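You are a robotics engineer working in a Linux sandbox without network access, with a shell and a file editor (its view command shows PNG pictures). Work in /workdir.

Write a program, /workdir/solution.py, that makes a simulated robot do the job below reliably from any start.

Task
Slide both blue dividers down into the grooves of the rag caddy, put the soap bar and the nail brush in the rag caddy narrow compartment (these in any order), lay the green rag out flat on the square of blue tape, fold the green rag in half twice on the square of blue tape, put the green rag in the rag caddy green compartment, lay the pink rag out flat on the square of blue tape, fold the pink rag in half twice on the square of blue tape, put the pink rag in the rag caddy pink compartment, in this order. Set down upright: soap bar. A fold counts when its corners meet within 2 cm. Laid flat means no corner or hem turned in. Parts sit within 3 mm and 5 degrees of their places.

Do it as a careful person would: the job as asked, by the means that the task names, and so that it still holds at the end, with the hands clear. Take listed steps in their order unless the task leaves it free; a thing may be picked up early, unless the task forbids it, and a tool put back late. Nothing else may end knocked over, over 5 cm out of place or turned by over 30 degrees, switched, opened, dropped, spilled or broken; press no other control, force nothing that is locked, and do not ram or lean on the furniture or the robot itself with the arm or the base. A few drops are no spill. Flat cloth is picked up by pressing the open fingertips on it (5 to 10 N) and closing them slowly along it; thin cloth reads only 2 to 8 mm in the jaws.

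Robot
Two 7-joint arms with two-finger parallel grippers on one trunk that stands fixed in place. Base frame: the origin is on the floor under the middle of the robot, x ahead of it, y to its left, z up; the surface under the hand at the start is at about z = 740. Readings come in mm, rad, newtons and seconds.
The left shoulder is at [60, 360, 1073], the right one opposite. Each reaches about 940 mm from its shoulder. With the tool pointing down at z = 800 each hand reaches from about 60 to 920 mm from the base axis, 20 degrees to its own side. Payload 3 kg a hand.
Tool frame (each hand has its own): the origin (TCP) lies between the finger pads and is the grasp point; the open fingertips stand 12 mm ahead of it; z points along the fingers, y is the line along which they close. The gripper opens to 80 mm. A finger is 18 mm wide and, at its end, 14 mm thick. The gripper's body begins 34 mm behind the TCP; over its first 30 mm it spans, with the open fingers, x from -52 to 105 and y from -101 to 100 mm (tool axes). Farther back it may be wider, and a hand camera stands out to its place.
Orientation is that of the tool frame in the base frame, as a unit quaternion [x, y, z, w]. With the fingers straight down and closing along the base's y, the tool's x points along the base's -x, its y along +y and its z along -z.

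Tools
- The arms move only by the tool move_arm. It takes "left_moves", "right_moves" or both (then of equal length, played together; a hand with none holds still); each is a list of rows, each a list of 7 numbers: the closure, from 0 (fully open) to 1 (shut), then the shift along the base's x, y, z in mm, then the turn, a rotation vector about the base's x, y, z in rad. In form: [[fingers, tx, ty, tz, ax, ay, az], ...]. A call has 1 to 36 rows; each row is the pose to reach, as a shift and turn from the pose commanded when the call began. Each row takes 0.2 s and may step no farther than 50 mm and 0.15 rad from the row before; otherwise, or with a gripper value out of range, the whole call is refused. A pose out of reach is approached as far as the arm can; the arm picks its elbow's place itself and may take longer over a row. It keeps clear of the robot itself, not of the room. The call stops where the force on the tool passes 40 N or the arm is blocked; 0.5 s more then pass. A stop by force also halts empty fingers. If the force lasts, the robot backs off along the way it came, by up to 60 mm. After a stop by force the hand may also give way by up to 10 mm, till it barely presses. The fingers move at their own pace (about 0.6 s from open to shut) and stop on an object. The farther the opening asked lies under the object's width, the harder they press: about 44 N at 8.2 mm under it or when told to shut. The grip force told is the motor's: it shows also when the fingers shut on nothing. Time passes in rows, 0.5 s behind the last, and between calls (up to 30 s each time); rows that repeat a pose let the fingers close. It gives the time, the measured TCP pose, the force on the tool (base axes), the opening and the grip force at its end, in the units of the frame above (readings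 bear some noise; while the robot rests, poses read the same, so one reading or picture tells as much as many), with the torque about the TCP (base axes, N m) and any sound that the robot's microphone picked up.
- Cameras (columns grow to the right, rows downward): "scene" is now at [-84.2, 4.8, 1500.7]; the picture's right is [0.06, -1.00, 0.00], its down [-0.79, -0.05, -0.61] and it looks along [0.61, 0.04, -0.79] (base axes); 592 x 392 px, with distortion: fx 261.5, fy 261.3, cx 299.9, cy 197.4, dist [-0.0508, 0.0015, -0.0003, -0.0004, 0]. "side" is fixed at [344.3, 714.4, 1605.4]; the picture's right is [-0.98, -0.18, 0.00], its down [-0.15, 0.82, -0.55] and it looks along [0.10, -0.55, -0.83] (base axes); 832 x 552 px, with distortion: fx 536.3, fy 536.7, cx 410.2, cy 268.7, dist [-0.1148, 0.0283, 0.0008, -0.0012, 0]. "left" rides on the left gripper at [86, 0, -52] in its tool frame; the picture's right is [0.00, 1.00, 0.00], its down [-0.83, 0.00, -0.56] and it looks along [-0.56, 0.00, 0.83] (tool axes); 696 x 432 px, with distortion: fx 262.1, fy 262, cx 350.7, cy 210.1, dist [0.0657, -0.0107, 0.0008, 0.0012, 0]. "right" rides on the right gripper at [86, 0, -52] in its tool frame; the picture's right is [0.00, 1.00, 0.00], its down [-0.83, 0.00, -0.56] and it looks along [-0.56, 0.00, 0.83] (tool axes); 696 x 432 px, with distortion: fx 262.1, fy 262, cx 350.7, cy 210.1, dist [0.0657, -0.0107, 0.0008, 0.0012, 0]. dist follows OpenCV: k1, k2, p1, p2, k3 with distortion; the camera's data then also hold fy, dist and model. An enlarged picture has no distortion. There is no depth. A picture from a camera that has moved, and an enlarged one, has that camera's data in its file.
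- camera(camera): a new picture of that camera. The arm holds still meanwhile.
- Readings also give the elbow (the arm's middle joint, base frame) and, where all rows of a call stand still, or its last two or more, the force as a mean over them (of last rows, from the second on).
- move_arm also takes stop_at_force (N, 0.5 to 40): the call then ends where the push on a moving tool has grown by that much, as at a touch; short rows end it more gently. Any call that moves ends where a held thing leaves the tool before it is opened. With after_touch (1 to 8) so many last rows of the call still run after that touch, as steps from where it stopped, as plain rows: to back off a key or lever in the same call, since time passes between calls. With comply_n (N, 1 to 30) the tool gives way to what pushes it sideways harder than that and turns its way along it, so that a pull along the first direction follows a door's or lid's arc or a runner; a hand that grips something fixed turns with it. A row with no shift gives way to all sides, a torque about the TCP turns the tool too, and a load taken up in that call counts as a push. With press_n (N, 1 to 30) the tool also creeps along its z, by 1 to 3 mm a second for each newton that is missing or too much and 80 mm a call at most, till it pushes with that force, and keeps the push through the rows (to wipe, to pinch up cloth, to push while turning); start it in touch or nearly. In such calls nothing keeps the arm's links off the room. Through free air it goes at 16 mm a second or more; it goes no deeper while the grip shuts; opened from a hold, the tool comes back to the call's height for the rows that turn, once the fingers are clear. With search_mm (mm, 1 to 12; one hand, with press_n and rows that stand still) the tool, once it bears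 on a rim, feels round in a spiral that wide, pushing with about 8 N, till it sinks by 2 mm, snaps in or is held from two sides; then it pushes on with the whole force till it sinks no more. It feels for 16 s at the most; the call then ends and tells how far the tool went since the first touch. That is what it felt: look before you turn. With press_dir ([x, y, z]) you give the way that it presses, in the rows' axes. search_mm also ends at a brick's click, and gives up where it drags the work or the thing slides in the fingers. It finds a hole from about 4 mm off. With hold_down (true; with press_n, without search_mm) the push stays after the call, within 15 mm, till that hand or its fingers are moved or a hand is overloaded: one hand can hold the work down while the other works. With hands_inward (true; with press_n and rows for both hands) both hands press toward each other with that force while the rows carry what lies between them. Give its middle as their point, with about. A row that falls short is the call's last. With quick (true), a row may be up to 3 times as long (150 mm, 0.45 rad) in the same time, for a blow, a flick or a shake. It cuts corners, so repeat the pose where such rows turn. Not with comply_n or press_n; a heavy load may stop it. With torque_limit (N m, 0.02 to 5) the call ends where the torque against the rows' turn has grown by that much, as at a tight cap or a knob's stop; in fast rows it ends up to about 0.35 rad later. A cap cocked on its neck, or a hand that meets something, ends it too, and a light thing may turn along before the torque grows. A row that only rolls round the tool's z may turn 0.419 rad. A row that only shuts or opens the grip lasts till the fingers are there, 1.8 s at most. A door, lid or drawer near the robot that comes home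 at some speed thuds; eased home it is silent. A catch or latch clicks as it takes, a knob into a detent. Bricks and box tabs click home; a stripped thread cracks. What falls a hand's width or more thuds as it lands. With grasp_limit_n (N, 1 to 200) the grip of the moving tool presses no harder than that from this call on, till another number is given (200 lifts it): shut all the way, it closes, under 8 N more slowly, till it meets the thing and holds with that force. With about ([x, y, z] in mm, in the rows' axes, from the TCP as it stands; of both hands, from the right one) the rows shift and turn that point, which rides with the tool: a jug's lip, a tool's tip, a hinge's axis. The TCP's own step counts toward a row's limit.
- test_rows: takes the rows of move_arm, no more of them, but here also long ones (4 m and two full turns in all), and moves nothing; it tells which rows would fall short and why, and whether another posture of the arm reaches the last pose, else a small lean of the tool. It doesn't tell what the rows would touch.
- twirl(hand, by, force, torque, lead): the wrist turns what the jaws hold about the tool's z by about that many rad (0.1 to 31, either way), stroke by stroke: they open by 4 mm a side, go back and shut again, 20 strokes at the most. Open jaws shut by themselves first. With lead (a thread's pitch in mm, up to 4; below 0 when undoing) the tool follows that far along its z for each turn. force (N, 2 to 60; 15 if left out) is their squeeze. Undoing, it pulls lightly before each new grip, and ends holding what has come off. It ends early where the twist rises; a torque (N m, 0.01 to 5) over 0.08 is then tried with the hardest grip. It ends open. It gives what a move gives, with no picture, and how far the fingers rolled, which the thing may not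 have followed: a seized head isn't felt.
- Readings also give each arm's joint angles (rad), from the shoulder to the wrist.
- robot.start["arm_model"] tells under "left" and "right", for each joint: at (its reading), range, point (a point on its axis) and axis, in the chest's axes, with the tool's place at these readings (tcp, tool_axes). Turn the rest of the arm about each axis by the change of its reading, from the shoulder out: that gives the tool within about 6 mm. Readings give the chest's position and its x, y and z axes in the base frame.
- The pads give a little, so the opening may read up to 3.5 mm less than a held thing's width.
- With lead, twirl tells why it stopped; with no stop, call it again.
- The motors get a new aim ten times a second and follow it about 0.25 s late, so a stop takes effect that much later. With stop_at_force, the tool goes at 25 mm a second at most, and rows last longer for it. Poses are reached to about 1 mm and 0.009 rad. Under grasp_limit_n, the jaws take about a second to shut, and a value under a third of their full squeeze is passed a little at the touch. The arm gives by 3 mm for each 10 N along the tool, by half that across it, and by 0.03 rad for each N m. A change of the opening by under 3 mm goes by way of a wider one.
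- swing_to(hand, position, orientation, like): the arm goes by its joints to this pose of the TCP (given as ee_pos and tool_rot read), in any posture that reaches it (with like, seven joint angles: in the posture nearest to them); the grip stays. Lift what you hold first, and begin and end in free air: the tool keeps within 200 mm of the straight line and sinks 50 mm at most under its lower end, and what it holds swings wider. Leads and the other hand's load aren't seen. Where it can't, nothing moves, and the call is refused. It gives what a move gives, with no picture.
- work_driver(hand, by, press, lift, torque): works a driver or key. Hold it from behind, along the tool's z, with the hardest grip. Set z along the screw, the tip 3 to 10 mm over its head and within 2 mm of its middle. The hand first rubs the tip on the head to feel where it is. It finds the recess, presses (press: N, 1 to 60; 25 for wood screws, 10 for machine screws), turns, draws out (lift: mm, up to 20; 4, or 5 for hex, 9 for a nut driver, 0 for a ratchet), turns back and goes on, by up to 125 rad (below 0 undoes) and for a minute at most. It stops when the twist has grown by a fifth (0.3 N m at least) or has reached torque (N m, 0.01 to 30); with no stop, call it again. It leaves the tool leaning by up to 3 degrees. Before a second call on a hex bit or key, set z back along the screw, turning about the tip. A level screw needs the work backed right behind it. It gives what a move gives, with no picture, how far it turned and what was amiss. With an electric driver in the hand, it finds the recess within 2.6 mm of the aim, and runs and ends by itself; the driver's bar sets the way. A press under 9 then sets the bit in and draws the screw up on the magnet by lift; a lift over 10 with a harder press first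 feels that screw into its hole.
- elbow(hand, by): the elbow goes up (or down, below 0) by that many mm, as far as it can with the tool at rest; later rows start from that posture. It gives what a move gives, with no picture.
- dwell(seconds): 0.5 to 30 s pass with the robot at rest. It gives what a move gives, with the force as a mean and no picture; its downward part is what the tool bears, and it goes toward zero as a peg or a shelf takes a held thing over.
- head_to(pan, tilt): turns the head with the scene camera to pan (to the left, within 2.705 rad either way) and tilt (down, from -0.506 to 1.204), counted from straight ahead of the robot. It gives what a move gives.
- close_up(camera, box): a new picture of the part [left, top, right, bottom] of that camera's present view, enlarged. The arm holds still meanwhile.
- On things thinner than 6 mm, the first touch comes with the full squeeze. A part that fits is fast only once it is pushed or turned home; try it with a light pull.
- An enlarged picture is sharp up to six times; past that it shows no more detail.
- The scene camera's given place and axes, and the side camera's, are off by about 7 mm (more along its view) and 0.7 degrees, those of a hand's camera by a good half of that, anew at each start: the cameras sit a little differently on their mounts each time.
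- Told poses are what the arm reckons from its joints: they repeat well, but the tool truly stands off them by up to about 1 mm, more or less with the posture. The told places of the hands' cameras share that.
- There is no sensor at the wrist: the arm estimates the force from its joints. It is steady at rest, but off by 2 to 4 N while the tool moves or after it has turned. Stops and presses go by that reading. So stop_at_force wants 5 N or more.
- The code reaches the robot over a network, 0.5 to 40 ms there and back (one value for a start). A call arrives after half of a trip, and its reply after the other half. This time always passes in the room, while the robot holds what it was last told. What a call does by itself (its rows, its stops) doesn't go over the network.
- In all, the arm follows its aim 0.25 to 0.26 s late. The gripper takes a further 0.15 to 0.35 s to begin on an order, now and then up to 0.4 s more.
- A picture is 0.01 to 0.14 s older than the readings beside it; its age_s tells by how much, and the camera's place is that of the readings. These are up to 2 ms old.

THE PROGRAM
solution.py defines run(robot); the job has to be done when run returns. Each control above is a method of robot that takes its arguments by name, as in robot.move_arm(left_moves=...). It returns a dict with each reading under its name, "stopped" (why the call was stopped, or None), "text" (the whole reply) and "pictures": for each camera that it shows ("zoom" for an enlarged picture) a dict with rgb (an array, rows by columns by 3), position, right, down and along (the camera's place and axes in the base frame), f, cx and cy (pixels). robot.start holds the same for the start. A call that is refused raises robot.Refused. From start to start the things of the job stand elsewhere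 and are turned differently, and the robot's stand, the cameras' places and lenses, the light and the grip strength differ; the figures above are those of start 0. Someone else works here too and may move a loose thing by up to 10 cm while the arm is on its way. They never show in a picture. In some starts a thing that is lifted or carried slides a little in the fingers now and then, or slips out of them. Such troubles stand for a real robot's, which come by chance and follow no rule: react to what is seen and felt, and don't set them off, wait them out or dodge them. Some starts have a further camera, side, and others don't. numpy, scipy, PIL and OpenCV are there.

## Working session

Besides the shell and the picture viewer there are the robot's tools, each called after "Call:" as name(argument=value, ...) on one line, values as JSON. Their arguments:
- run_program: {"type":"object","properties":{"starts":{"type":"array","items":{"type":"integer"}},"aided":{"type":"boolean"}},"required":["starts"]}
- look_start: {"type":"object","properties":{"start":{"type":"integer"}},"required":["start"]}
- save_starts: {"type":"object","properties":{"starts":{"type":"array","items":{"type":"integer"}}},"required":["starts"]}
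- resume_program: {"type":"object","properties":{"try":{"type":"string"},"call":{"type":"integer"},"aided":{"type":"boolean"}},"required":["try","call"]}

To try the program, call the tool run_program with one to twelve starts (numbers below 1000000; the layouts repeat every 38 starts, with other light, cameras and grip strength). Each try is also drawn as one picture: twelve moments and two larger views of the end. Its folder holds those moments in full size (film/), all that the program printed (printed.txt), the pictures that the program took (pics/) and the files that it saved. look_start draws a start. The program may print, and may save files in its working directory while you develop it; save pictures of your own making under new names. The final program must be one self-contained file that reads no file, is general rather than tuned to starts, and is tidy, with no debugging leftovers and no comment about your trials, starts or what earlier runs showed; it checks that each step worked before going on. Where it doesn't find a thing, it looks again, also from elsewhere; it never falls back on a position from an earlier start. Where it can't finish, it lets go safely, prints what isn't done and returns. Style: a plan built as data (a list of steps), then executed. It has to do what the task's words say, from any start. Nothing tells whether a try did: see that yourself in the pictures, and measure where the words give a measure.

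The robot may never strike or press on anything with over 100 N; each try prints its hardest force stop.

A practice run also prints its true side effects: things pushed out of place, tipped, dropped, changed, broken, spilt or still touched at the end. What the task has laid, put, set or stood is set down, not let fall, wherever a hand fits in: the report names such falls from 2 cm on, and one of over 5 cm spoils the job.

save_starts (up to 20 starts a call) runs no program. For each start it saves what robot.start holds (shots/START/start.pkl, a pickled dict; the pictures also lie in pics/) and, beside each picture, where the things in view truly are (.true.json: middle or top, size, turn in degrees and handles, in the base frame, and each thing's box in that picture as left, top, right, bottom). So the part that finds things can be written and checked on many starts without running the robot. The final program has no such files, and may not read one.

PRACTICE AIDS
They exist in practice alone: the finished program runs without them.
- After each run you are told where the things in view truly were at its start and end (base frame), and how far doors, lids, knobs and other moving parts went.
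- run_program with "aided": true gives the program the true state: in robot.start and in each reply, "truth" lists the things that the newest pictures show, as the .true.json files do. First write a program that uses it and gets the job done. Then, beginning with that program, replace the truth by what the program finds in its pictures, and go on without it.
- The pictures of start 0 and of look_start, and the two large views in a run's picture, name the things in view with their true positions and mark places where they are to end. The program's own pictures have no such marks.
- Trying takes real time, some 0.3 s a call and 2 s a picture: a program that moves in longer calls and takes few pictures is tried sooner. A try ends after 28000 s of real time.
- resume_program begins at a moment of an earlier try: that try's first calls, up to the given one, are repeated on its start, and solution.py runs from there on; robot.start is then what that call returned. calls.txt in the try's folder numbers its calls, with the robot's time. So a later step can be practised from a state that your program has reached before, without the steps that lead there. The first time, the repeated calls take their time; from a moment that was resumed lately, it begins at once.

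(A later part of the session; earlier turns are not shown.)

```bash
cd /workdir; ls; ls dev
```

```text
dev
dev_bak_ctx5
dev_bak_ctx7
dev_bak_ctx9
pics
runs
shots
solution.py
start0
tr.py
b.sh
build.py
bv.sh
dbg.py
ik.py
ikpose.py
lg.py
lint.py
mkres.py
mont.py
off.py
offv.py
old
p1_base.py
p2_rig.py
p3_fit.py
p4_cal.py
p5_slide.py
p6_parts.py
p6_recover.py
p7_a_see.py
p7_b_hang.py
p7_c_flat.py
p7_d_fold.py
p9_plan.py
p9_run.py
pairs.py
plan_cloth.py
plan_full.py
plan_rigid.py
plan_view.py
res.sh
res_run.py
scans.py
sum.py
t_air.py
t_arm.py
t_arm2.py
t_b.py
t_brush.py
t_cal.py
t_cal2.py
t_cloth.py
t_cloth2.py
t_dls.py
t_found.py
t_hem.py
t_hem2.py
t_hull.py
t_j2.py
t_j3.py
t_jaws.py
t_m.py
t_pack.py
t_plan.py
t_sv.py
tr2.py
var.py
x1.py
xlib.py
```

```bash
cd /workdir/dev; wc -l p*.py; cat p7_a_see.py
```

```text
   267 p1_base.py
   284 p2_rig.py
   205 p3_fit.py
    30 p4_cal.py
   339 p5_slide.py
   310 p6_parts.py
   329 p6_recover.py
   221 p7_a_see.py
   213 p7_b_hang.py
   175 p7_c_flat.py
   150 p7_d_fold.py
    34 p9_plan.py
    54 p9_run.py
    25 pairs.py
    22 plan_cloth.py
    35 plan_full.py
    22 plan_rigid.py
    32 plan_view.py
  2747 total


# ---------------------------------------------------------------- a rag on the table

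RAG = 266.0

# A tip of an outline. Its flaw is under 1 if it is square, has straight sides and is not cut short.
Corner = collections.namedtuple("Corner", "index point flaw")


class Outline:
    """A rag seen from above: its edge as points 2 mm apart, counterclockwise, and the places that it covers."""

    def __init__(self, top, mask):
        self.top = top  #D
        contour = max(cv2.findContours(mask.astype(np.uint8), cv2.RETR_EXTERNAL, cv2.CHAIN_APPROX_NONE)[0], key=len)
        edge = top.world(ndimage.gaussian_filter1d(contour[:, 0, ::-1].astype(float), 1.0, axis=0, mode="wrap"))
        if cv2.contourArea(edge.astype(np.float32), True) < 0:
            edge = edge[::-1]
        edge = np.r_[edge, edge[:1]]
        walked = np.r_[0, np.cumsum(np.linalg.norm(np.diff(edge, axis=0), axis=1))]
        self.edge = np.stack([np.interp(np.arange(0, walked[-1], 2.0), walked, edge[:, k]) for k in (0, 1)], -1)
        self.body = top.grid[mask]
        self.area = len(self.body) * top.step ** 2
        self.centre = self.body.mean(axis=0)
        self.hull = cv2.convexHull(self.edge.astype(np.float32))[:, 0].astype(float)

    def stretch(self, first, last):
        return self.edge.take(np.arange(first, last + 1), axis=0, mode="wrap")

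    def bends(self, arm):
        """How far the edge turns to the left at each point, between the points arm mm before and after it."""
        ahead = np.roll(self.edge, -int(arm / 2), axis=0) - self.edge
        behind = self.edge - np.roll(self.edge, int(arm / 2), axis=0)
        return wrap(np.arctan2(ahead[:, 1], ahead[:, 0]) - np.arctan2(behind[:, 1], behind[:, 0]))

    def covers(self, point):
        return cv2.pointPolygonTest(self.edge.astype(np.float32), tuple(map(float, point)), False) > 0

    def corners(self):
        """The tips of the outline, counterclockwise."""
        bends, corners = self.bends(24), []
        for index in np.nonzero((bends > 0.7) & (bends >= ndimage.maximum_filter1d(bends, 21, mode="wrap")))[0]:
            sides = [self.stretch(index - 19, index - 5), self.stretch(index + 5, index + 19)]
            ways = [unit(side[-5:].mean(axis=0) - side[:5].mean(axis=0)) for side in sides]
            point, flaw = self.edge[index], abs(wrap(bearing(ways[1]) - bearing(ways[0])) - QUARTER) / 0.45
            if flaw < 2:
                normals = np.array([left_of(way) for way in ways])
                crossing = np.linalg.solve(normals, [side.mean(axis=0) @ n for side, n in zip(sides, normals)])
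                cut = np.linalg.norm(self.stretch(index - 5, index + 5) - crossing, axis=1).min()
                flaw = max(flaw, cut / 6, *(np.ptp(side @ n) / 7 for side, n in zip(sides, normals)))
                point = crossing if flaw < 1 else point
            corners.append(Corner(index, point, min(flaw, 2.0)))
        return corners

    def bow(self, first, second):
        """How far the edge between two corners strays from the straight line."""
        between = self.stretch(first.index, second.index + len(self.edge) * (second.index < first.index))
        return np.abs((between - first.point) @ left_of(unit(second.point - first.point))).max()

    def hems(self):
        """Stretches of the edge that may be whole hems, as (flaw, first corner, second corner); the rag is on their left."""
        hems = []
        for first, second in itertools.permutations(self.corners(), 2):
            length, bow = norm(second.point - first.point), self.bow(first, second)
            if 222 < length < 282 and bow < 28:
                hems.append((first.flaw + second.flaw + abs(length - RAG + 4) / 15 + bow / 12, first, second))
        return hems

    def extent(self, way):
        along = self.body @ way
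        return np.percentile(along, 0.1), np.percentile(along, 99.9)


def rag_mask(job, top, colour):
    """The largest patch of the colour outside the caddy, together with the stains on it."""
    mask = top.mask(colour) & ~in_box(to_own(job.caddy.pose, top.grid), *np.add(CADDY_OUTER, 4))
    labels, count = ndimage.label(ndimage.binary_opening(mask))
    if not count:
        return mask & False
    mask = labels == 1 + np.argmax(np.bincount(labels.ravel())[1:])
    on_tape = np.abs(np.abs(to_own(job.square, top.grid)).max(axis=-1) - (TAPE_OUTER + TAPE_INNER) / 2) < 14
    stained = (np.linalg.norm(top.tint[..., :2], axis=-1) > 0.22) & ~on_tape & ~top.mask("green") & ~top.mask("pink")
    stained &= ndimage.distance_transform_edt(~mask) * top.step < 14
    labels, _ = ndimage.label(ndimage.binary_closing(mask | ndimage.binary_opening(stained, iterations=2), iterations=2))
    return ndimage.binary_fill_holes(labels == np.bincount(labels[mask]).argmax())


def sight_rag(job, colour):
    """The outline of a rag on the table, from the scene camera; None if it does not show there."""
    rig = job.rig
    rig.park()
    low, high = job.bench()
    for pan in (None, None, -0.3, 0.35, 0.06):
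        if pan is not None:
            rig.call("head_to", pan=pan, tilt=0.9)
            rig.look("scene")
        if colour not in job.rags:
            survey(job, job.caddy)
            top = TopView(rig.overview(low + (60, 0), high - (60, 150)), low - 30, high, TABLE + 10, 3.0)
            body = top.grid[rag_mask(job, top, colour)]
            if len(body) < 400:
                continue
            job.rags[colour] = body
        near = job.rags.pop(colour)
        corners = near.min(axis=0) - 45, near.max(axis=0) + 45
        top = TopView(rig.overview(*corners), *corners, TABLE + 1.5, 1.0)
        mask = rag_mask(job, top, colour)
        if mask.sum() > 4000 and not (mask[[1, -2]].any() or mask[:, [1, -2]].any()):
            outline = Outline(top, mask)
            job.rags[colour] = outline.hull
            return outline
    return None


def see_rag(job, colour):
    """The outline of a rag, which is fetched to the table first if it has fallen into the caddy."""
    for _ in range(4):
        outline = sight_rag(job, colour)
        if outline:
            return outline
        fish_out(job, colour)
    raise Trouble(f"the {colour} rag is not in sight")


def fish_out(job, colour):
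    """Pinches where the caddy shows most of the rag's colour, and lays what comes up on the table."""
    rig, caddy = job.rig, job.caddy
    place_caddy(job)
    locate(job, caddy, "left")
    top = TopView(rig.look("left"), caddy.pose[:2] - 220, caddy.pose[:2] + 220, TABLE + 20, 2.0)
    shares = ndimage.uniform_filter(1.0 * top.mask(colour), 25)
    spots = [(top.lookup(shares, caddy.spot((x, y + dy))) * (0.5 if mat == colour else 1.0), (x, y + dy))
             for mat, y in MATS.items() for x in (-45, 0, 45) for dy in (-50, 0, 50)]
    xy = caddy.spot(max(spots, key=lambda spot: spot[0] + job.chance.uniform(0, 0.3))[1])
    rig.travel("left", xy, TABLE + 85, easy_yaw("left", xy, caddy.pose[2] + QUARTER), gap=40)
    rig.go("left", height(TOUCH + FLOOR, pace=4), stop_at_force=9)
    rig.go("left", Aim(gap=0))
    rig.go("left", height(TABLE + 120, pace=20), height(TABLE + 330))
    set_down_cloth(job)


# ---------------------------------------------------------------- pinching and carrying cloth


def touch_level(pitch=0.0):
    """The height at which the fingertips press on the cloth with some 5 to 10 N."""
    return TABLE + TIP * math.cos(pitch) + 9 * abs(math.sin(pitch))


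def hover(rig, grips, gap, pitch=0.0):
    """Brings the hands down over their places, each from its own side; grips gives each hand's place and yaw."""
    paths = {}
    for hand, (xy, yaw) in grips.items():
        aside = vec(0, SIGN[hand] * 90) - 50 * heading(yaw) if pitch else vec(0, 0)
        paths[hand] = [Aim(at(eased(hand, xy + aside), TABLE + 190), yaw, pitch, 0, gap),
                       Aim(at(eased(hand, xy, 295), TABLE + 75)), Aim(at(xy, touch_level(pitch) + 18), pace=30)]
    rig.move(paths, rest=1)
    if any(norm(rig.place(hand)[:2] - xy) > 8 for hand, (xy, _) in grips.items()):
        raise Dropped


def press(rig, places, level):
    """Sets the fingertips softly on the cloth at each hand's place."""
    for _ in range(2):
        if not rig.move({h: [Aim(at(xy, level + 6), pace=6), height(level, pace=1.6)] for h, xy in places.items()}, rest=1):
            return


def pinch(rig, grips, gap, pitch=0.0, depth=0.0, good=(0.9, 80.0)):
    """Presses the open fingertips on the cloth and closes them along it, again till the opening is a good one."""
    hover(rig, grips, gap, pitch)
    hands, level = list(grips), touch_level(pitch) - depth
    for retry, shift in enumerate((0, 0, 3, -3)):
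        if retry:
            wider = gap + 4 + 2 * retry
            rig.move({h: [Aim(gap=wider if holds_cloth(rig, h) else 0), height(level + 14, pace=6), Aim(gap=wider)]
                      for h in hands}, rest=1)
        press(rig, {h: grips[h][0] + shift * left_of(heading(grips[h][1])) for h in hands}, level - 0.5 * retry)
        say(rig, 'pressed', *hands)  #D
        if rig.move({h: [Aim(gap=0)] for h in hands}):
            rig.move({h: [Aim(gap=0)] for h in hands})
        say(rig, 'pinched', *hands)  #D
        hands = [h for h in hands if not good[0] < rig.width(h) < good[1]]
        if not hands:
            return
    if not all(holds_cloth(rig, hand) for hand in hands):
        raise Dropped


def holds_cloth(rig, hand):
    return rig.gap[hand] < 1 and rig.width(hand) > 0.9


def carry(rig, paths, rest=0):
    """Moves hands that hold cloth."""
    holders = [hand for hand in paths if rig.gap[hand] < 1]
    if rig.move(paths, rest=rest) or not all(holds_cloth(rig, hand) for hand in holders):
        raise Dropped


def open_hands(rig, hands, gap):
    rig.move({h: [Aim(gap=gap)] for h in hands})
    rig.move({h: [height(rig.place(h)[2] + 30, pace=15)] for h in hands})


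def set_down_cloth(job):
    """Lays down whatever cloth the hands still hold, and opens them."""
    rig = job.rig
    holders = [hand for hand in HANDS if holds_cloth(rig, hand)]
    if len(holders) == 1 and rig.place(holders[0])[2] > TABLE + 60:
        hand = holders[0]
        open_hands(rig, [OTHER[hand]], 60)
        rig.park(OTHER[hand])
        x, y = job.station()
        rig.go(hand, height(max(rig.place(hand)[2], TABLE + 330)), Aim((650, y, TABLE + 330), facing(hand), 0, 0),
               Aim((470, y, TABLE + 35), pace=30))
    elif holders:
        rig.move({h: [Aim((None, None, min(rig.place(h)[2], TABLE + 60)), pitch=0, roll=0, pace=30)] for h in holders})
    open_hands(rig, HANDS, 40)
    rig.park()
```

```bash
cd /workdir/dev; cat p7_b_hang.py p7_c_flat.py
```

```text
# ---------------------------------------------------------------- a hanging rag

HANG_Z = TABLE + 560
DIAGONAL = RAG * math.sqrt(2)


def hang_spot(holder):
    return vec(520, SIGN[holder] * 45, HANG_Z)


def watching(holder, level):
    """The free hand's aim at which its camera looks at the hanging rag from the given height."""
    free = OTHER[holder]
    return Aim(at(hang_spot(holder)[:2] + (0, SIGN[free] * 250), level + 61), facing(free), -1.2, 0, 80)


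class Profile:
    """The hanging rag as the free hand sees it, drawn on an upright plane through the holding hand."""

    def __init__(self, rig, holder, colour):
        view = rig.look(OTHER[holder])
        state = rig.state(holder)
        self.pose, self.eye = state[[0, 1, 3]], view.place
        self.across = left_of(unit(state[:2] - view.place[:2]))
        self.offsets, self.levels = np.arange(-170, 170, 1.0), state[2] + np.arange(-390, -90, 1.0)
        plane = np.dstack([np.broadcast_to(self.point(self.offsets), (len(self.levels), len(self.offsets), 2)),
                           np.broadcast_to(self.levels[:, None], (len(self.levels), len(self.offsets)))])
        self.rgb = view.sample(view.project(plane))
        tint = view.tint(cv2.GaussianBlur(self.rgb, (0, 0), 0.8))
        labels, _ = ndimage.label(ndimage.binary_closing(has_colour(tint, colour), iterations=2))
        under_hand = labels[-45:, 110:-110]
        if np.count_nonzero(under_hand) < 300:
            raise Dropped
        self.mask = labels == np.bincount(under_hand[under_hand > 0]).argmax()
        rows, columns = np.nonzero(self.mask)
        self.tip = at(self.point(self.offsets[columns[rows < rows[0] + 3]].mean()), self.levels[rows[0]])
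        self.truth = _G['truth'].get(colour + ' rag')  #D

    def point(self, offsets):
        return self.pose[:2] + np.multiply.outer(offsets, self.across)

    def flatten(self, own):
        """Where places in the holding hand's frame show on the plane, as offset and height."""
        ways = to_world(self.pose, own) - self.eye
        ahead = unit(self.pose[:2] - self.eye[:2])
        shown = self.eye + ways * (norm(self.pose[:2] - self.eye[:2]) / (ways[..., :2] @ ahead))[..., None]
        return np.stack([(shown[..., :2] - self.pose[:2]) @ self.across, shown[..., 2]], -1)

    def tip_miss(self, own):
        return vec((self.tip[:2] - self.pose[:2]) @ self.across, self.tip[2]) - self.flatten(own)


def scan(rig, holder, colour):
    """Turns the hanging rag before the free hand's camera. Gives its profiles and its lowest tip's own place."""
    free = OTHER[holder]
    rig.go(free, watching(holder, HANG_Z - 320), rest=1)
    level = Profile(rig, holder, colour).tip[2] + 35
    yaw = rig.state(holder)[3]
    step = math.copysign(0.52, middle_yaw(holder, hang_spot(holder)) - yaw)
    profiles = []
    for k in range(6):
        carry(rig, {holder: [Aim(hang_spot(holder), yaw + k * step, rows=8, gentle=True)],
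                    free: [watching(holder, level)]}, rest=2)
        profiles.append(Profile(rig, holder, colour))
    fit = optimize.least_squares(lambda own: np.concatenate([p.tip_miss(own) for p in profiles]),
                                 vec(0, 0, level - 35), loss="soft_l1", f_scale=3.0)
    dbg_scan(profiles, fit, colour)  #D
    return profiles, fit.x


def section(profiles, tip, above):
    """The places that the rag's level cut, so far above its tip, covers in all profiles."""
    steps = np.arange(-90, 90.1, 1.5)
    cells = np.array([tip + (x, y, above) for x in steps for y in steps])
    outside = np.zeros(len(cells))
    for profile in profiles:
        miss = np.clip(profile.tip_miss(tip), -12, 12)
        shown = profile.flatten(cells) + miss
        row = np.clip(int(profile.flatten(tip + (0, 0, above))[1] + miss[1] - profile.levels[0]), 0, len(profile.levels) - 1)
        runs, _ = ndimage.label(profile.mask[row])
        if runs.any():
            nearest = np.argmin(np.where(runs > 0, np.abs(profile.offsets - profile.flatten(tip)[0] - miss[0]), np.inf))
            run = profile.offsets[runs == runs[nearest]]
            outside = np.maximum(outside, np.maximum(run[0] - shown[:, 0], shown[:, 0] - run[-1]))
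    return cells[outside <= outside.min() + 1.5, :2]


def hems_of(cut):
    """The two ends of a cut through the hanging corner, each with the way in which the cloth runs out there."""
    hull = cv2.convexHull(cut.astype(np.float32))[:, 0].astype(float)
    a, b = max(itertools.product(hull, hull), key=lambda pair: norm(pair[0] - pair[1]))
    bulge = (hull - a) @ left_of(unit(b - a))
    spine = (a + b) / 2 + left_of(unit(b - a)) * (bulge.max() + bulge.min())
    return [(end, unit(end - spine)) for end in (a, b)]


def hem_bites(profiles, tip):
    """Places on the hems above the lowest tip that lie well off the line from the holding hand down to that tip."""
    for above in (56, 76, 96):
        axis = tip[:2] * (1 - above / (HANG_Z - tip[2]))
        ends = hems_of(section(profiles, tip, above))
        widest = max(norm(end - axis) for end, _ in ends)
        if widest >= 38:
            break
    log('   bite above', above, 'offsets', [round(norm(end - axis)) for end, _ in ends])  #D
    return [(at(end - 14 * way, tip[2] + above), way) for end, way in ends if norm(end - axis) >= min(widest, 38)]


def take_hanging(rig, holder, colour, tip, bites, gap, pitch):
    """The free hand takes the rag at one of the bites, each an own place and the own way from which to come."""
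    free, spot = OTHER[holder], hang_spot(holder)
    now = rig.state(holder)[3]
    choices = [(easy_yaw(holder, spot, SIGN[free] * QUARTER - bearing(way), 2 * math.pi), own) for own, way in bites]
    yaw, own = max(choices, key=lambda c: 30 * min(wrist_room(holder, spot, c[0]), 0.4) - abs(c[0] - now))
    yaw += np.sign(now - yaw) * max(0.25 - wrist_room(holder, spot, yaw), 0)
    carry(rig, {holder: [Aim(spot, yaw, rows=12, gentle=True)]}, rest=6)
    profile = Profile(rig, holder, colour)
    miss = np.clip(profile.tip_miss(tip), -10, 10)
    goal = to_world(profile.pose, own) + at(miss[0] * profile.across, miss[1])
    back = attitude(facing(free), pitch, 0)[:, 2]
    rig.go(free, Aim(goal - 85 * back, facing(free), pitch, 0, gap), rest=1)
    rig.go(free, Aim(goal, pace=15), rest=1)
    before = rig.look(free)  #D
    rig.go(free, Aim(gap=0))
    dbg_took(rig, free, colour, before, profile, goal, miss)  #D
    if holds_cloth(rig, free):
        return True
    rig.go(free, Aim(gap=gap))
    rig.go(free, Aim(goal - 120 * back, pace=25))
    return False


def hand_over(rig, holder):
    """Both hands hold the rag; the lower one rises to be the holder, while the other brings its end down and lets go."""
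    taker = OTHER[holder]
    length = norm(rig.place(holder) - rig.place(taker))
    top, side = hang_spot(taker), vec(0, SIGN[taker], 0)
    middle = vec(top[0], 0, HANG_Z - length / 2)
    half = min(max(0.4 * length, 85), length / 2 - 8)
    carry(rig, {holder: [Aim(middle - 0.7 * half * side + (0, 0, 0.7 * half), facing(holder), -0.3, 0, pace=30),
                         Aim(middle - half * side, pitch=-0.7, pace=30),
                         Aim(top - 35 * side - (0, 0, length - 25), pitch=-1.5, pace=30)],
                taker: [Aim(middle + 0.7 * half * side - (0, 0, 0.7 * half), pitch=-1.2, pace=30),
                        Aim(middle + half * side, pitch=-0.7, pace=30), Aim(top, pitch=0, pace=30)]})
    rig.go(holder, Aim(gap=80))
    rig.go(holder, Aim(rig.place(holder) - 60 * side - (0, 0, 30), pace=20), watching(taker, HANG_Z - 320))
    rig.call("dwell", seconds=5)
    return taker


def pick_up(job, outline):
    """Takes the rag near one of its tips, a square one by choice, and lets it hang. Returns the hand that holds it."""
    rig = job.rig
    low, high = job.bench()
    others = [p for p in job.rags.values() if p is not outline.hull] + [job.caddy.footprint(), job.board.footprint()]
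    bends, inset, choices = outline.bends(24), job.chance.uniform(22, 34), []
    for index, hand in itertools.product(range(0, len(outline.edge), 4), HANDS):
        tip = outline.edge[index]
        inward = unit(outline.body[np.linalg.norm(outline.body - tip, axis=1) < 45].mean(axis=0) - tip)
        xy = tip + inset * inward
        yaw = easy_yaw(hand, xy, bearing(inward))
        fingers = to_world(np.r_[xy, yaw], rectangle(14, 45))
        room = min([xy[1] - low[1] - 110, high[0] - xy[0] - 80] + [clearance(fingers, other) for other in others])
        strain = max(NEAREST - reach_of(hand, xy), reach_of(hand, xy) - FARTHEST, 0)
        squareness = min(bends[index], 2.6 - bends[index], 1.2)
        merit = 0.3 * norm(tip - outline.centre) + 60 * squareness + 3 * min(room, 5) - 3 * strain
        choices.append((merit - 0.05 * reach_of(hand, xy) + job.chance.uniform(0, 20), hand, xy, yaw))
    _, hand, xy, yaw = max(choices, key=lambda choice: choice[0])
    dbg_top(outline.top, 'pick ' + hand, [outline.edge], [xy])  #D
    pinch(rig, {hand: (xy, yaw)}, 42)
    spot = hang_spot(hand)
    yaw = middle_yaw(hand, spot) + math.copysign(1.3, yaw - middle_yaw(hand, spot))
    carry(rig, {hand: [Aim(at(eased(hand, xy, 295), TABLE + 75), pace=25), Aim(at(eased(hand, xy), TABLE + 240)),
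                       Aim(at((eased(hand, xy) + 2 * spot[:2]) / 3, TABLE + 350))]})
    carry(rig, {hand: [Aim(spot, yaw, gentle=True)]}, rest=10)
    return hand


def spread_and_lay(job, holder):
    """Draws the rag out level between the hands and lays it down away from the robot."""
    rig = job.rig
    taker = OTHER[holder]
    half = norm(rig.place(holder) - rig.place(taker)) / 2
    middle, side = vec(500, max(job.station()[1], -100) + 10, HANG_Z - 190), vec(0, SIGN[taker], 0)
    slant = 0.66 * half * (side - (0, 0, 1))
    carry(rig, {holder: [Aim(middle - slant, pace=30), Aim(middle - (half - 2) * side, pace=30)],
                taker: [Aim(middle + slant, pitch=-0.9, pace=30), Aim(middle + (half - 2) * side, pitch=0, pace=30)]},
          rest=4)
    dbg_side(rig, middle)  #D
    lay(rig, 685, 1, 225)
    rig.move({h: [height(TABLE + 24, pace=8)] for h in HANDS})
    open_hands(rig, HANDS, 36)


def open_in_air(job, outline, colour):
    """Hangs the rag by a corner, takes a hem near the opposite one and lays it with two clean corners showing."""
    rig = job.rig
    holder, changes = pick_up(job, outline), 0
    for _ in range(6):
        profiles, tip = scan(rig, holder, colour)
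        if HANG_Z - tip[2] > DIAGONAL - 42 - 15 * changes:
            if take_hanging(rig, holder, colour, tip, hem_bites(profiles, tip), 44, -1.57):
                spread_and_lay(job, holder)
                return
        else:
            cut = section(profiles, tip, 17)
            way = unit(np.subtract(*[end for end, _ in hems_of(section(profiles, tip, 30))]))
            bites = [(at(cut.mean(axis=0), tip[2] + 17), side * way) for side in (-1, 1)]
            if take_hanging(rig, holder, colour, tip, bites, 64, -1.85):
                holder, changes = hand_over(rig, holder), changes + 1
    raise Dropped


# ---------------------------------------------------------------- laying a rag out flat

HEM_DEPTH = 26.0


def lay(rig, end, sense, hang):
    """Lays the cloth that hangs between the hands down along x, the hands leading in the given sense up to end."""
    limit = min(SHOULDER[h][0] + math.sqrt((STRETCHED - 10) ** 2 - (rig.place(h)[1] - SHOULDER[h][1]) ** 2) for h in HANDS)
    ramp = ((-hang - 80, hang + 12, 48), (-hang + 30, hang - 38, 35), (-20, 38, 35), (0, 34, 12))
    ramp = [(min(end + sense * dx, limit), TABLE + dz, pace) for dx, dz, pace in ramp]
    carry(rig, {h: [Aim((ramp[0][0], None, TABLE + hang + 35), gentle=True)] for h in HANDS}, rest=2)
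    carry(rig, {h: [Aim((x, None, z), pace=pace) for x, z, pace in ramp] for h in HANDS})


def hem_spots(outline, first, second):
    """The places inside a hem, as near to its corners as may be, at which both fingers of a hand find cloth."""
    along, spots = unit(second.point - first.point), []
    for corner, way in ((first, 1), (second, -1)):
        edge = outline.stretch(*sorted((corner.index, corner.index + 45 * way)))
        for inset in range(17, 62, 4):
            foot = edge[np.argmin(np.abs((edge - corner.point) @ along * way - inset))]
            if outline.covers(foot + (HEM_DEPTH + 20) * left_of(along) - 6 * way * along):
                break
        spots.append(foot + HEM_DEPTH * left_of(along))
    return spots


def can_pinch(grips):
    """Whether both hands get to their grips without one of them coming under the other's arm."""
    for hand, (xy, yaw) in grips.items():
        arm = np.linspace(SHOULDER[hand], xy, 30)
        if np.linalg.norm(arm - grips[OTHER[hand]][0], axis=1).min() < 125:
            return False
        if not reaches(hand, xy, 272, STRETCHED) or wrist_room(hand, xy, yaw) < 0.2:
            return False
    return True


def choose_hem(job, outline, held):
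    """The best hem to lift the rag by, as its corners, the grips and the sense along x in which to lay it; or None.

    The hem that was held last, when laying in the sense held, is left to hang free this time."""
    choices = []
    for (flaw, first, second), sense in itertools.product(outline.hems(), (-1, 1)):
        slant = wrap(bearing(sense * (second.point - first.point)) - QUARTER)
        grips = {h: (xy, facing(h) + slant) for h, xy in zip(HANDS, hem_spots(outline, first, second)[::-sense])}
        if flaw < 5.6 and abs(slant) < 1.75 and can_pinch(grips) and (sense != held or abs(slant) > 0.45):
            cost = flaw + 0.6 * abs(slant) + 0.5 * sense + job.chance.uniform(0, 0.6)
            choices.append((cost, (first.point, second.point), grips, sense))
    return min(choices, key=lambda choice: choice[0])[1:] if choices else None


def relay(job, hem, grips, sense):
    """Lifts the rag by the corners of a hem and lays it on the square or, in the sense 1, first beyond it."""
    rig = job.rig
    log('relay sense', sense, {h: (g[0], round(g[1], 2)) for h, g in grips.items()})  #D
    pinch(rig, grips, 32)
    left, right = (grips[hand][0] for hand in HANDS)
    across = unit(left - right)
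    middle = right + across * ((np.mean(hem, axis=0) - right) @ across)
    offsets = {h: vec(0, (grips[h][0] - middle) @ across) for h in HANDS}
    x, y = job.station()
    start = np.r_[middle, wrap(bearing(across) - QUARTER)]
    goal = vec(x + 130, y, 0) if sense < 0 else vec(470, max(y, -70), 0)
    shares = ((0.0, 50, 20), (0.25, 150, 35), (0.5, 240, 40), (0.75, 295, 40), (1.0, 305, 40))
    poses = [(start + share * (goal - start), dz, pace) for share, dz, pace in shares]
    carry(rig, {h: [Aim(at(to_world(p, offsets[h]), TABLE + dz), facing(h) + p[2], pace=pace) for p, dz, pace in poses]
                for h in HANDS}, rest=3)
    slack = RAG - 4 - norm(hem[1] - hem[0])
    if slack > 4:
        rig.move({h: [Aim(rig.place(h) + (0, SIGN[h] * slack / 2, 0), pace=1.2)] for h in HANDS}, stop_at_force=6)
        say(rig, f'stretched {slack:.0f} span {norm(rig.place("left") - rig.place("right")) - norm(left - right):.0f}')  #D
    dbg_side(rig, at(goal, TABLE + 305))  #D
    down = x - RAG / 2 + HEM_DEPTH + 31 if sense < 0 else 660
    lay(rig, down + 12 * sense, sense, RAG - 16)
    spread_hem(rig, down, sense)


def spread_hem(rig, down, sense):
    """Sets the held hem down backward, so that its flap is not tucked under, and wipes the pinch out as the jaws open."""
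    rig.move({h: [Aim((down, None, TOUCH + 7), pace=6)] for h in HANDS})
    press(rig, {h: rig.place(h)[:2] for h in HANDS}, TOUCH)
    rig.move({h: [Aim((down + 16 * sense, None, None), gap=32, rows=4), Aim((down + 31 * sense, None, None), pace=4)]
              for h in HANDS}, rest=1)
    open_hands(rig, HANDS, 32)


def square_corners(job, outline):
    """The four corners, counterclockwise from the near left one, if the rag lies open and straight on the square."""
    corners = outline.corners()
    if len(corners) < 4 or outline.area < 0.88 * RAG ** 2:
        return None
    corners = [max(corners, key=lambda corner: corner.point @ way) for way in ((-1, 1), (-1, -1), (1, -1), (1, 1))]
    points = np.array([corner.point for corner in corners])
    slant = wrap(bearing(points[0] + points[3] - points[1] - points[2]) - QUARTER)
    whole = min(norm(a - b) for a, b in diagonals_of(points)) > DIAGONAL - 36
    return corners if whole and abs(slant) < 0.2 and np.abs(to_own(job.square, points)).max() < TAPE_OUTER - 4 else None


def diagonals_of(points):
    """The ends of the diagonals, the left one first; the shorter diagonal comes first."""
    return sorted([points[[0, 2]], points[[3, 1]]], key=lambda ends: norm(ends[0] - ends[1]))


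def unevenness(outline, corners):
    """By how much the rag misses being flat and square; up to 1 it has no corner or hem turned in."""
    pairs = list(zip(corners, corners[1:] + corners[:1]))
    short, long = (norm(a - b) for a, b in diagonals_of(np.array([corner.point for corner in corners])))
    measures = (max(corner.flaw for corner in corners), max(outline.bow(*pair) for pair in pairs) / 9,
                (RAG - min(norm(a.point - b.point) for a, b in pairs)) / 7, (1 - outline.area / RAG ** 2) / 0.03,
                (DIAGONAL - short) / 7, (long - short) / 5.5)
    log('diagonals', round(short, 1), round(long, 1), 'measures', np.round(measures, 1))  #D
    return max(measures)


def smooth(rig, corners):
    """Draws out the ends of the rag's shorter diagonal, which takes out skew and ridges."""
    ends = dict(zip(HANDS, diagonals_of(np.array([corner.point for corner in corners]))[0]))
    diagonal = ends["left"] - ends["right"]
    way, pull = unit(diagonal), np.clip((DIAGONAL - norm(diagonal)) / 2 + 1, 3, 14)
    spots = {h: ends[h] - SIGN[h] * 24 * way for h in HANDS}
    hover(rig, {h: (spots[h], facing(h)) for h in HANDS}, 6)
    press(rig, spots, TOUCH)
    rig.move({h: [Aim((*(spots[h] + SIGN[h] * pull * way), None), pace=3)] for h in HANDS}, rest=1)
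    rig.move({h: [height(TOUCH + 25, pace=15)] for h in HANDS})


def make_room(job):
    """Makes sure that the caddy and the board are out of the rags' way."""
    survey(job, job.caddy, job.board)
    place_caddy(job)
    clear_board(job)


def lay_flat(job, colour):
    """Works on the rag till it lies flat and square on the tape: opens it, lays it by a hem, and smooths it."""
    make_room(job)
    held, best, stale, pulls, ease = 0, 0.0, 0, 0, 1.0
    for _ in range(45):
        outline = see_rag(job, colour)
        corners, share = square_corners(job, outline), outline.area / RAG ** 2
        dbg_outline(outline, colour, corners, outline.hems())  #D
        try:
            if corners:
                if unevenness(outline, corners) <= ease:
                    job.outline = outline
                    return
                if pulls < (5 if max(corner.flaw for corner in corners) < ease and share > 0.95 else 2):
                    pulls, ease = pulls + 1, min(ease + 0.04, 1.5)
                    smooth(job.rig, corners)
                    continue
            pulls, stale, best = 0, 0 if share > best + 0.04 else stale + 1, max(best, share)
            choice = share > 0.46 and stale < (6 if share > 0.85 else 2) and choose_hem(job, outline, held)
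            if choice:
                relay(job, *choice)
                held = choice[2]
            else:
                best = 0.0
                open_in_air(job, outline, colour)
                held = 1
            job.rags[colour] = job.work_area()
        except Dropped:
            log('DROPPED', job.rig.width('left'), job.rig.width('right'))  #D
            recover_rag(job, colour)
            make_room(job)
    raise Trouble(f"the {colour} rag does not come to lie flat")


def recover_rag(job, colour):
    """Empties the hands after a mishap, and finds the rag anew."""
    set_down_cloth(job)
    job.rags.pop(colour, None)
    see_rag(job, colour)
```

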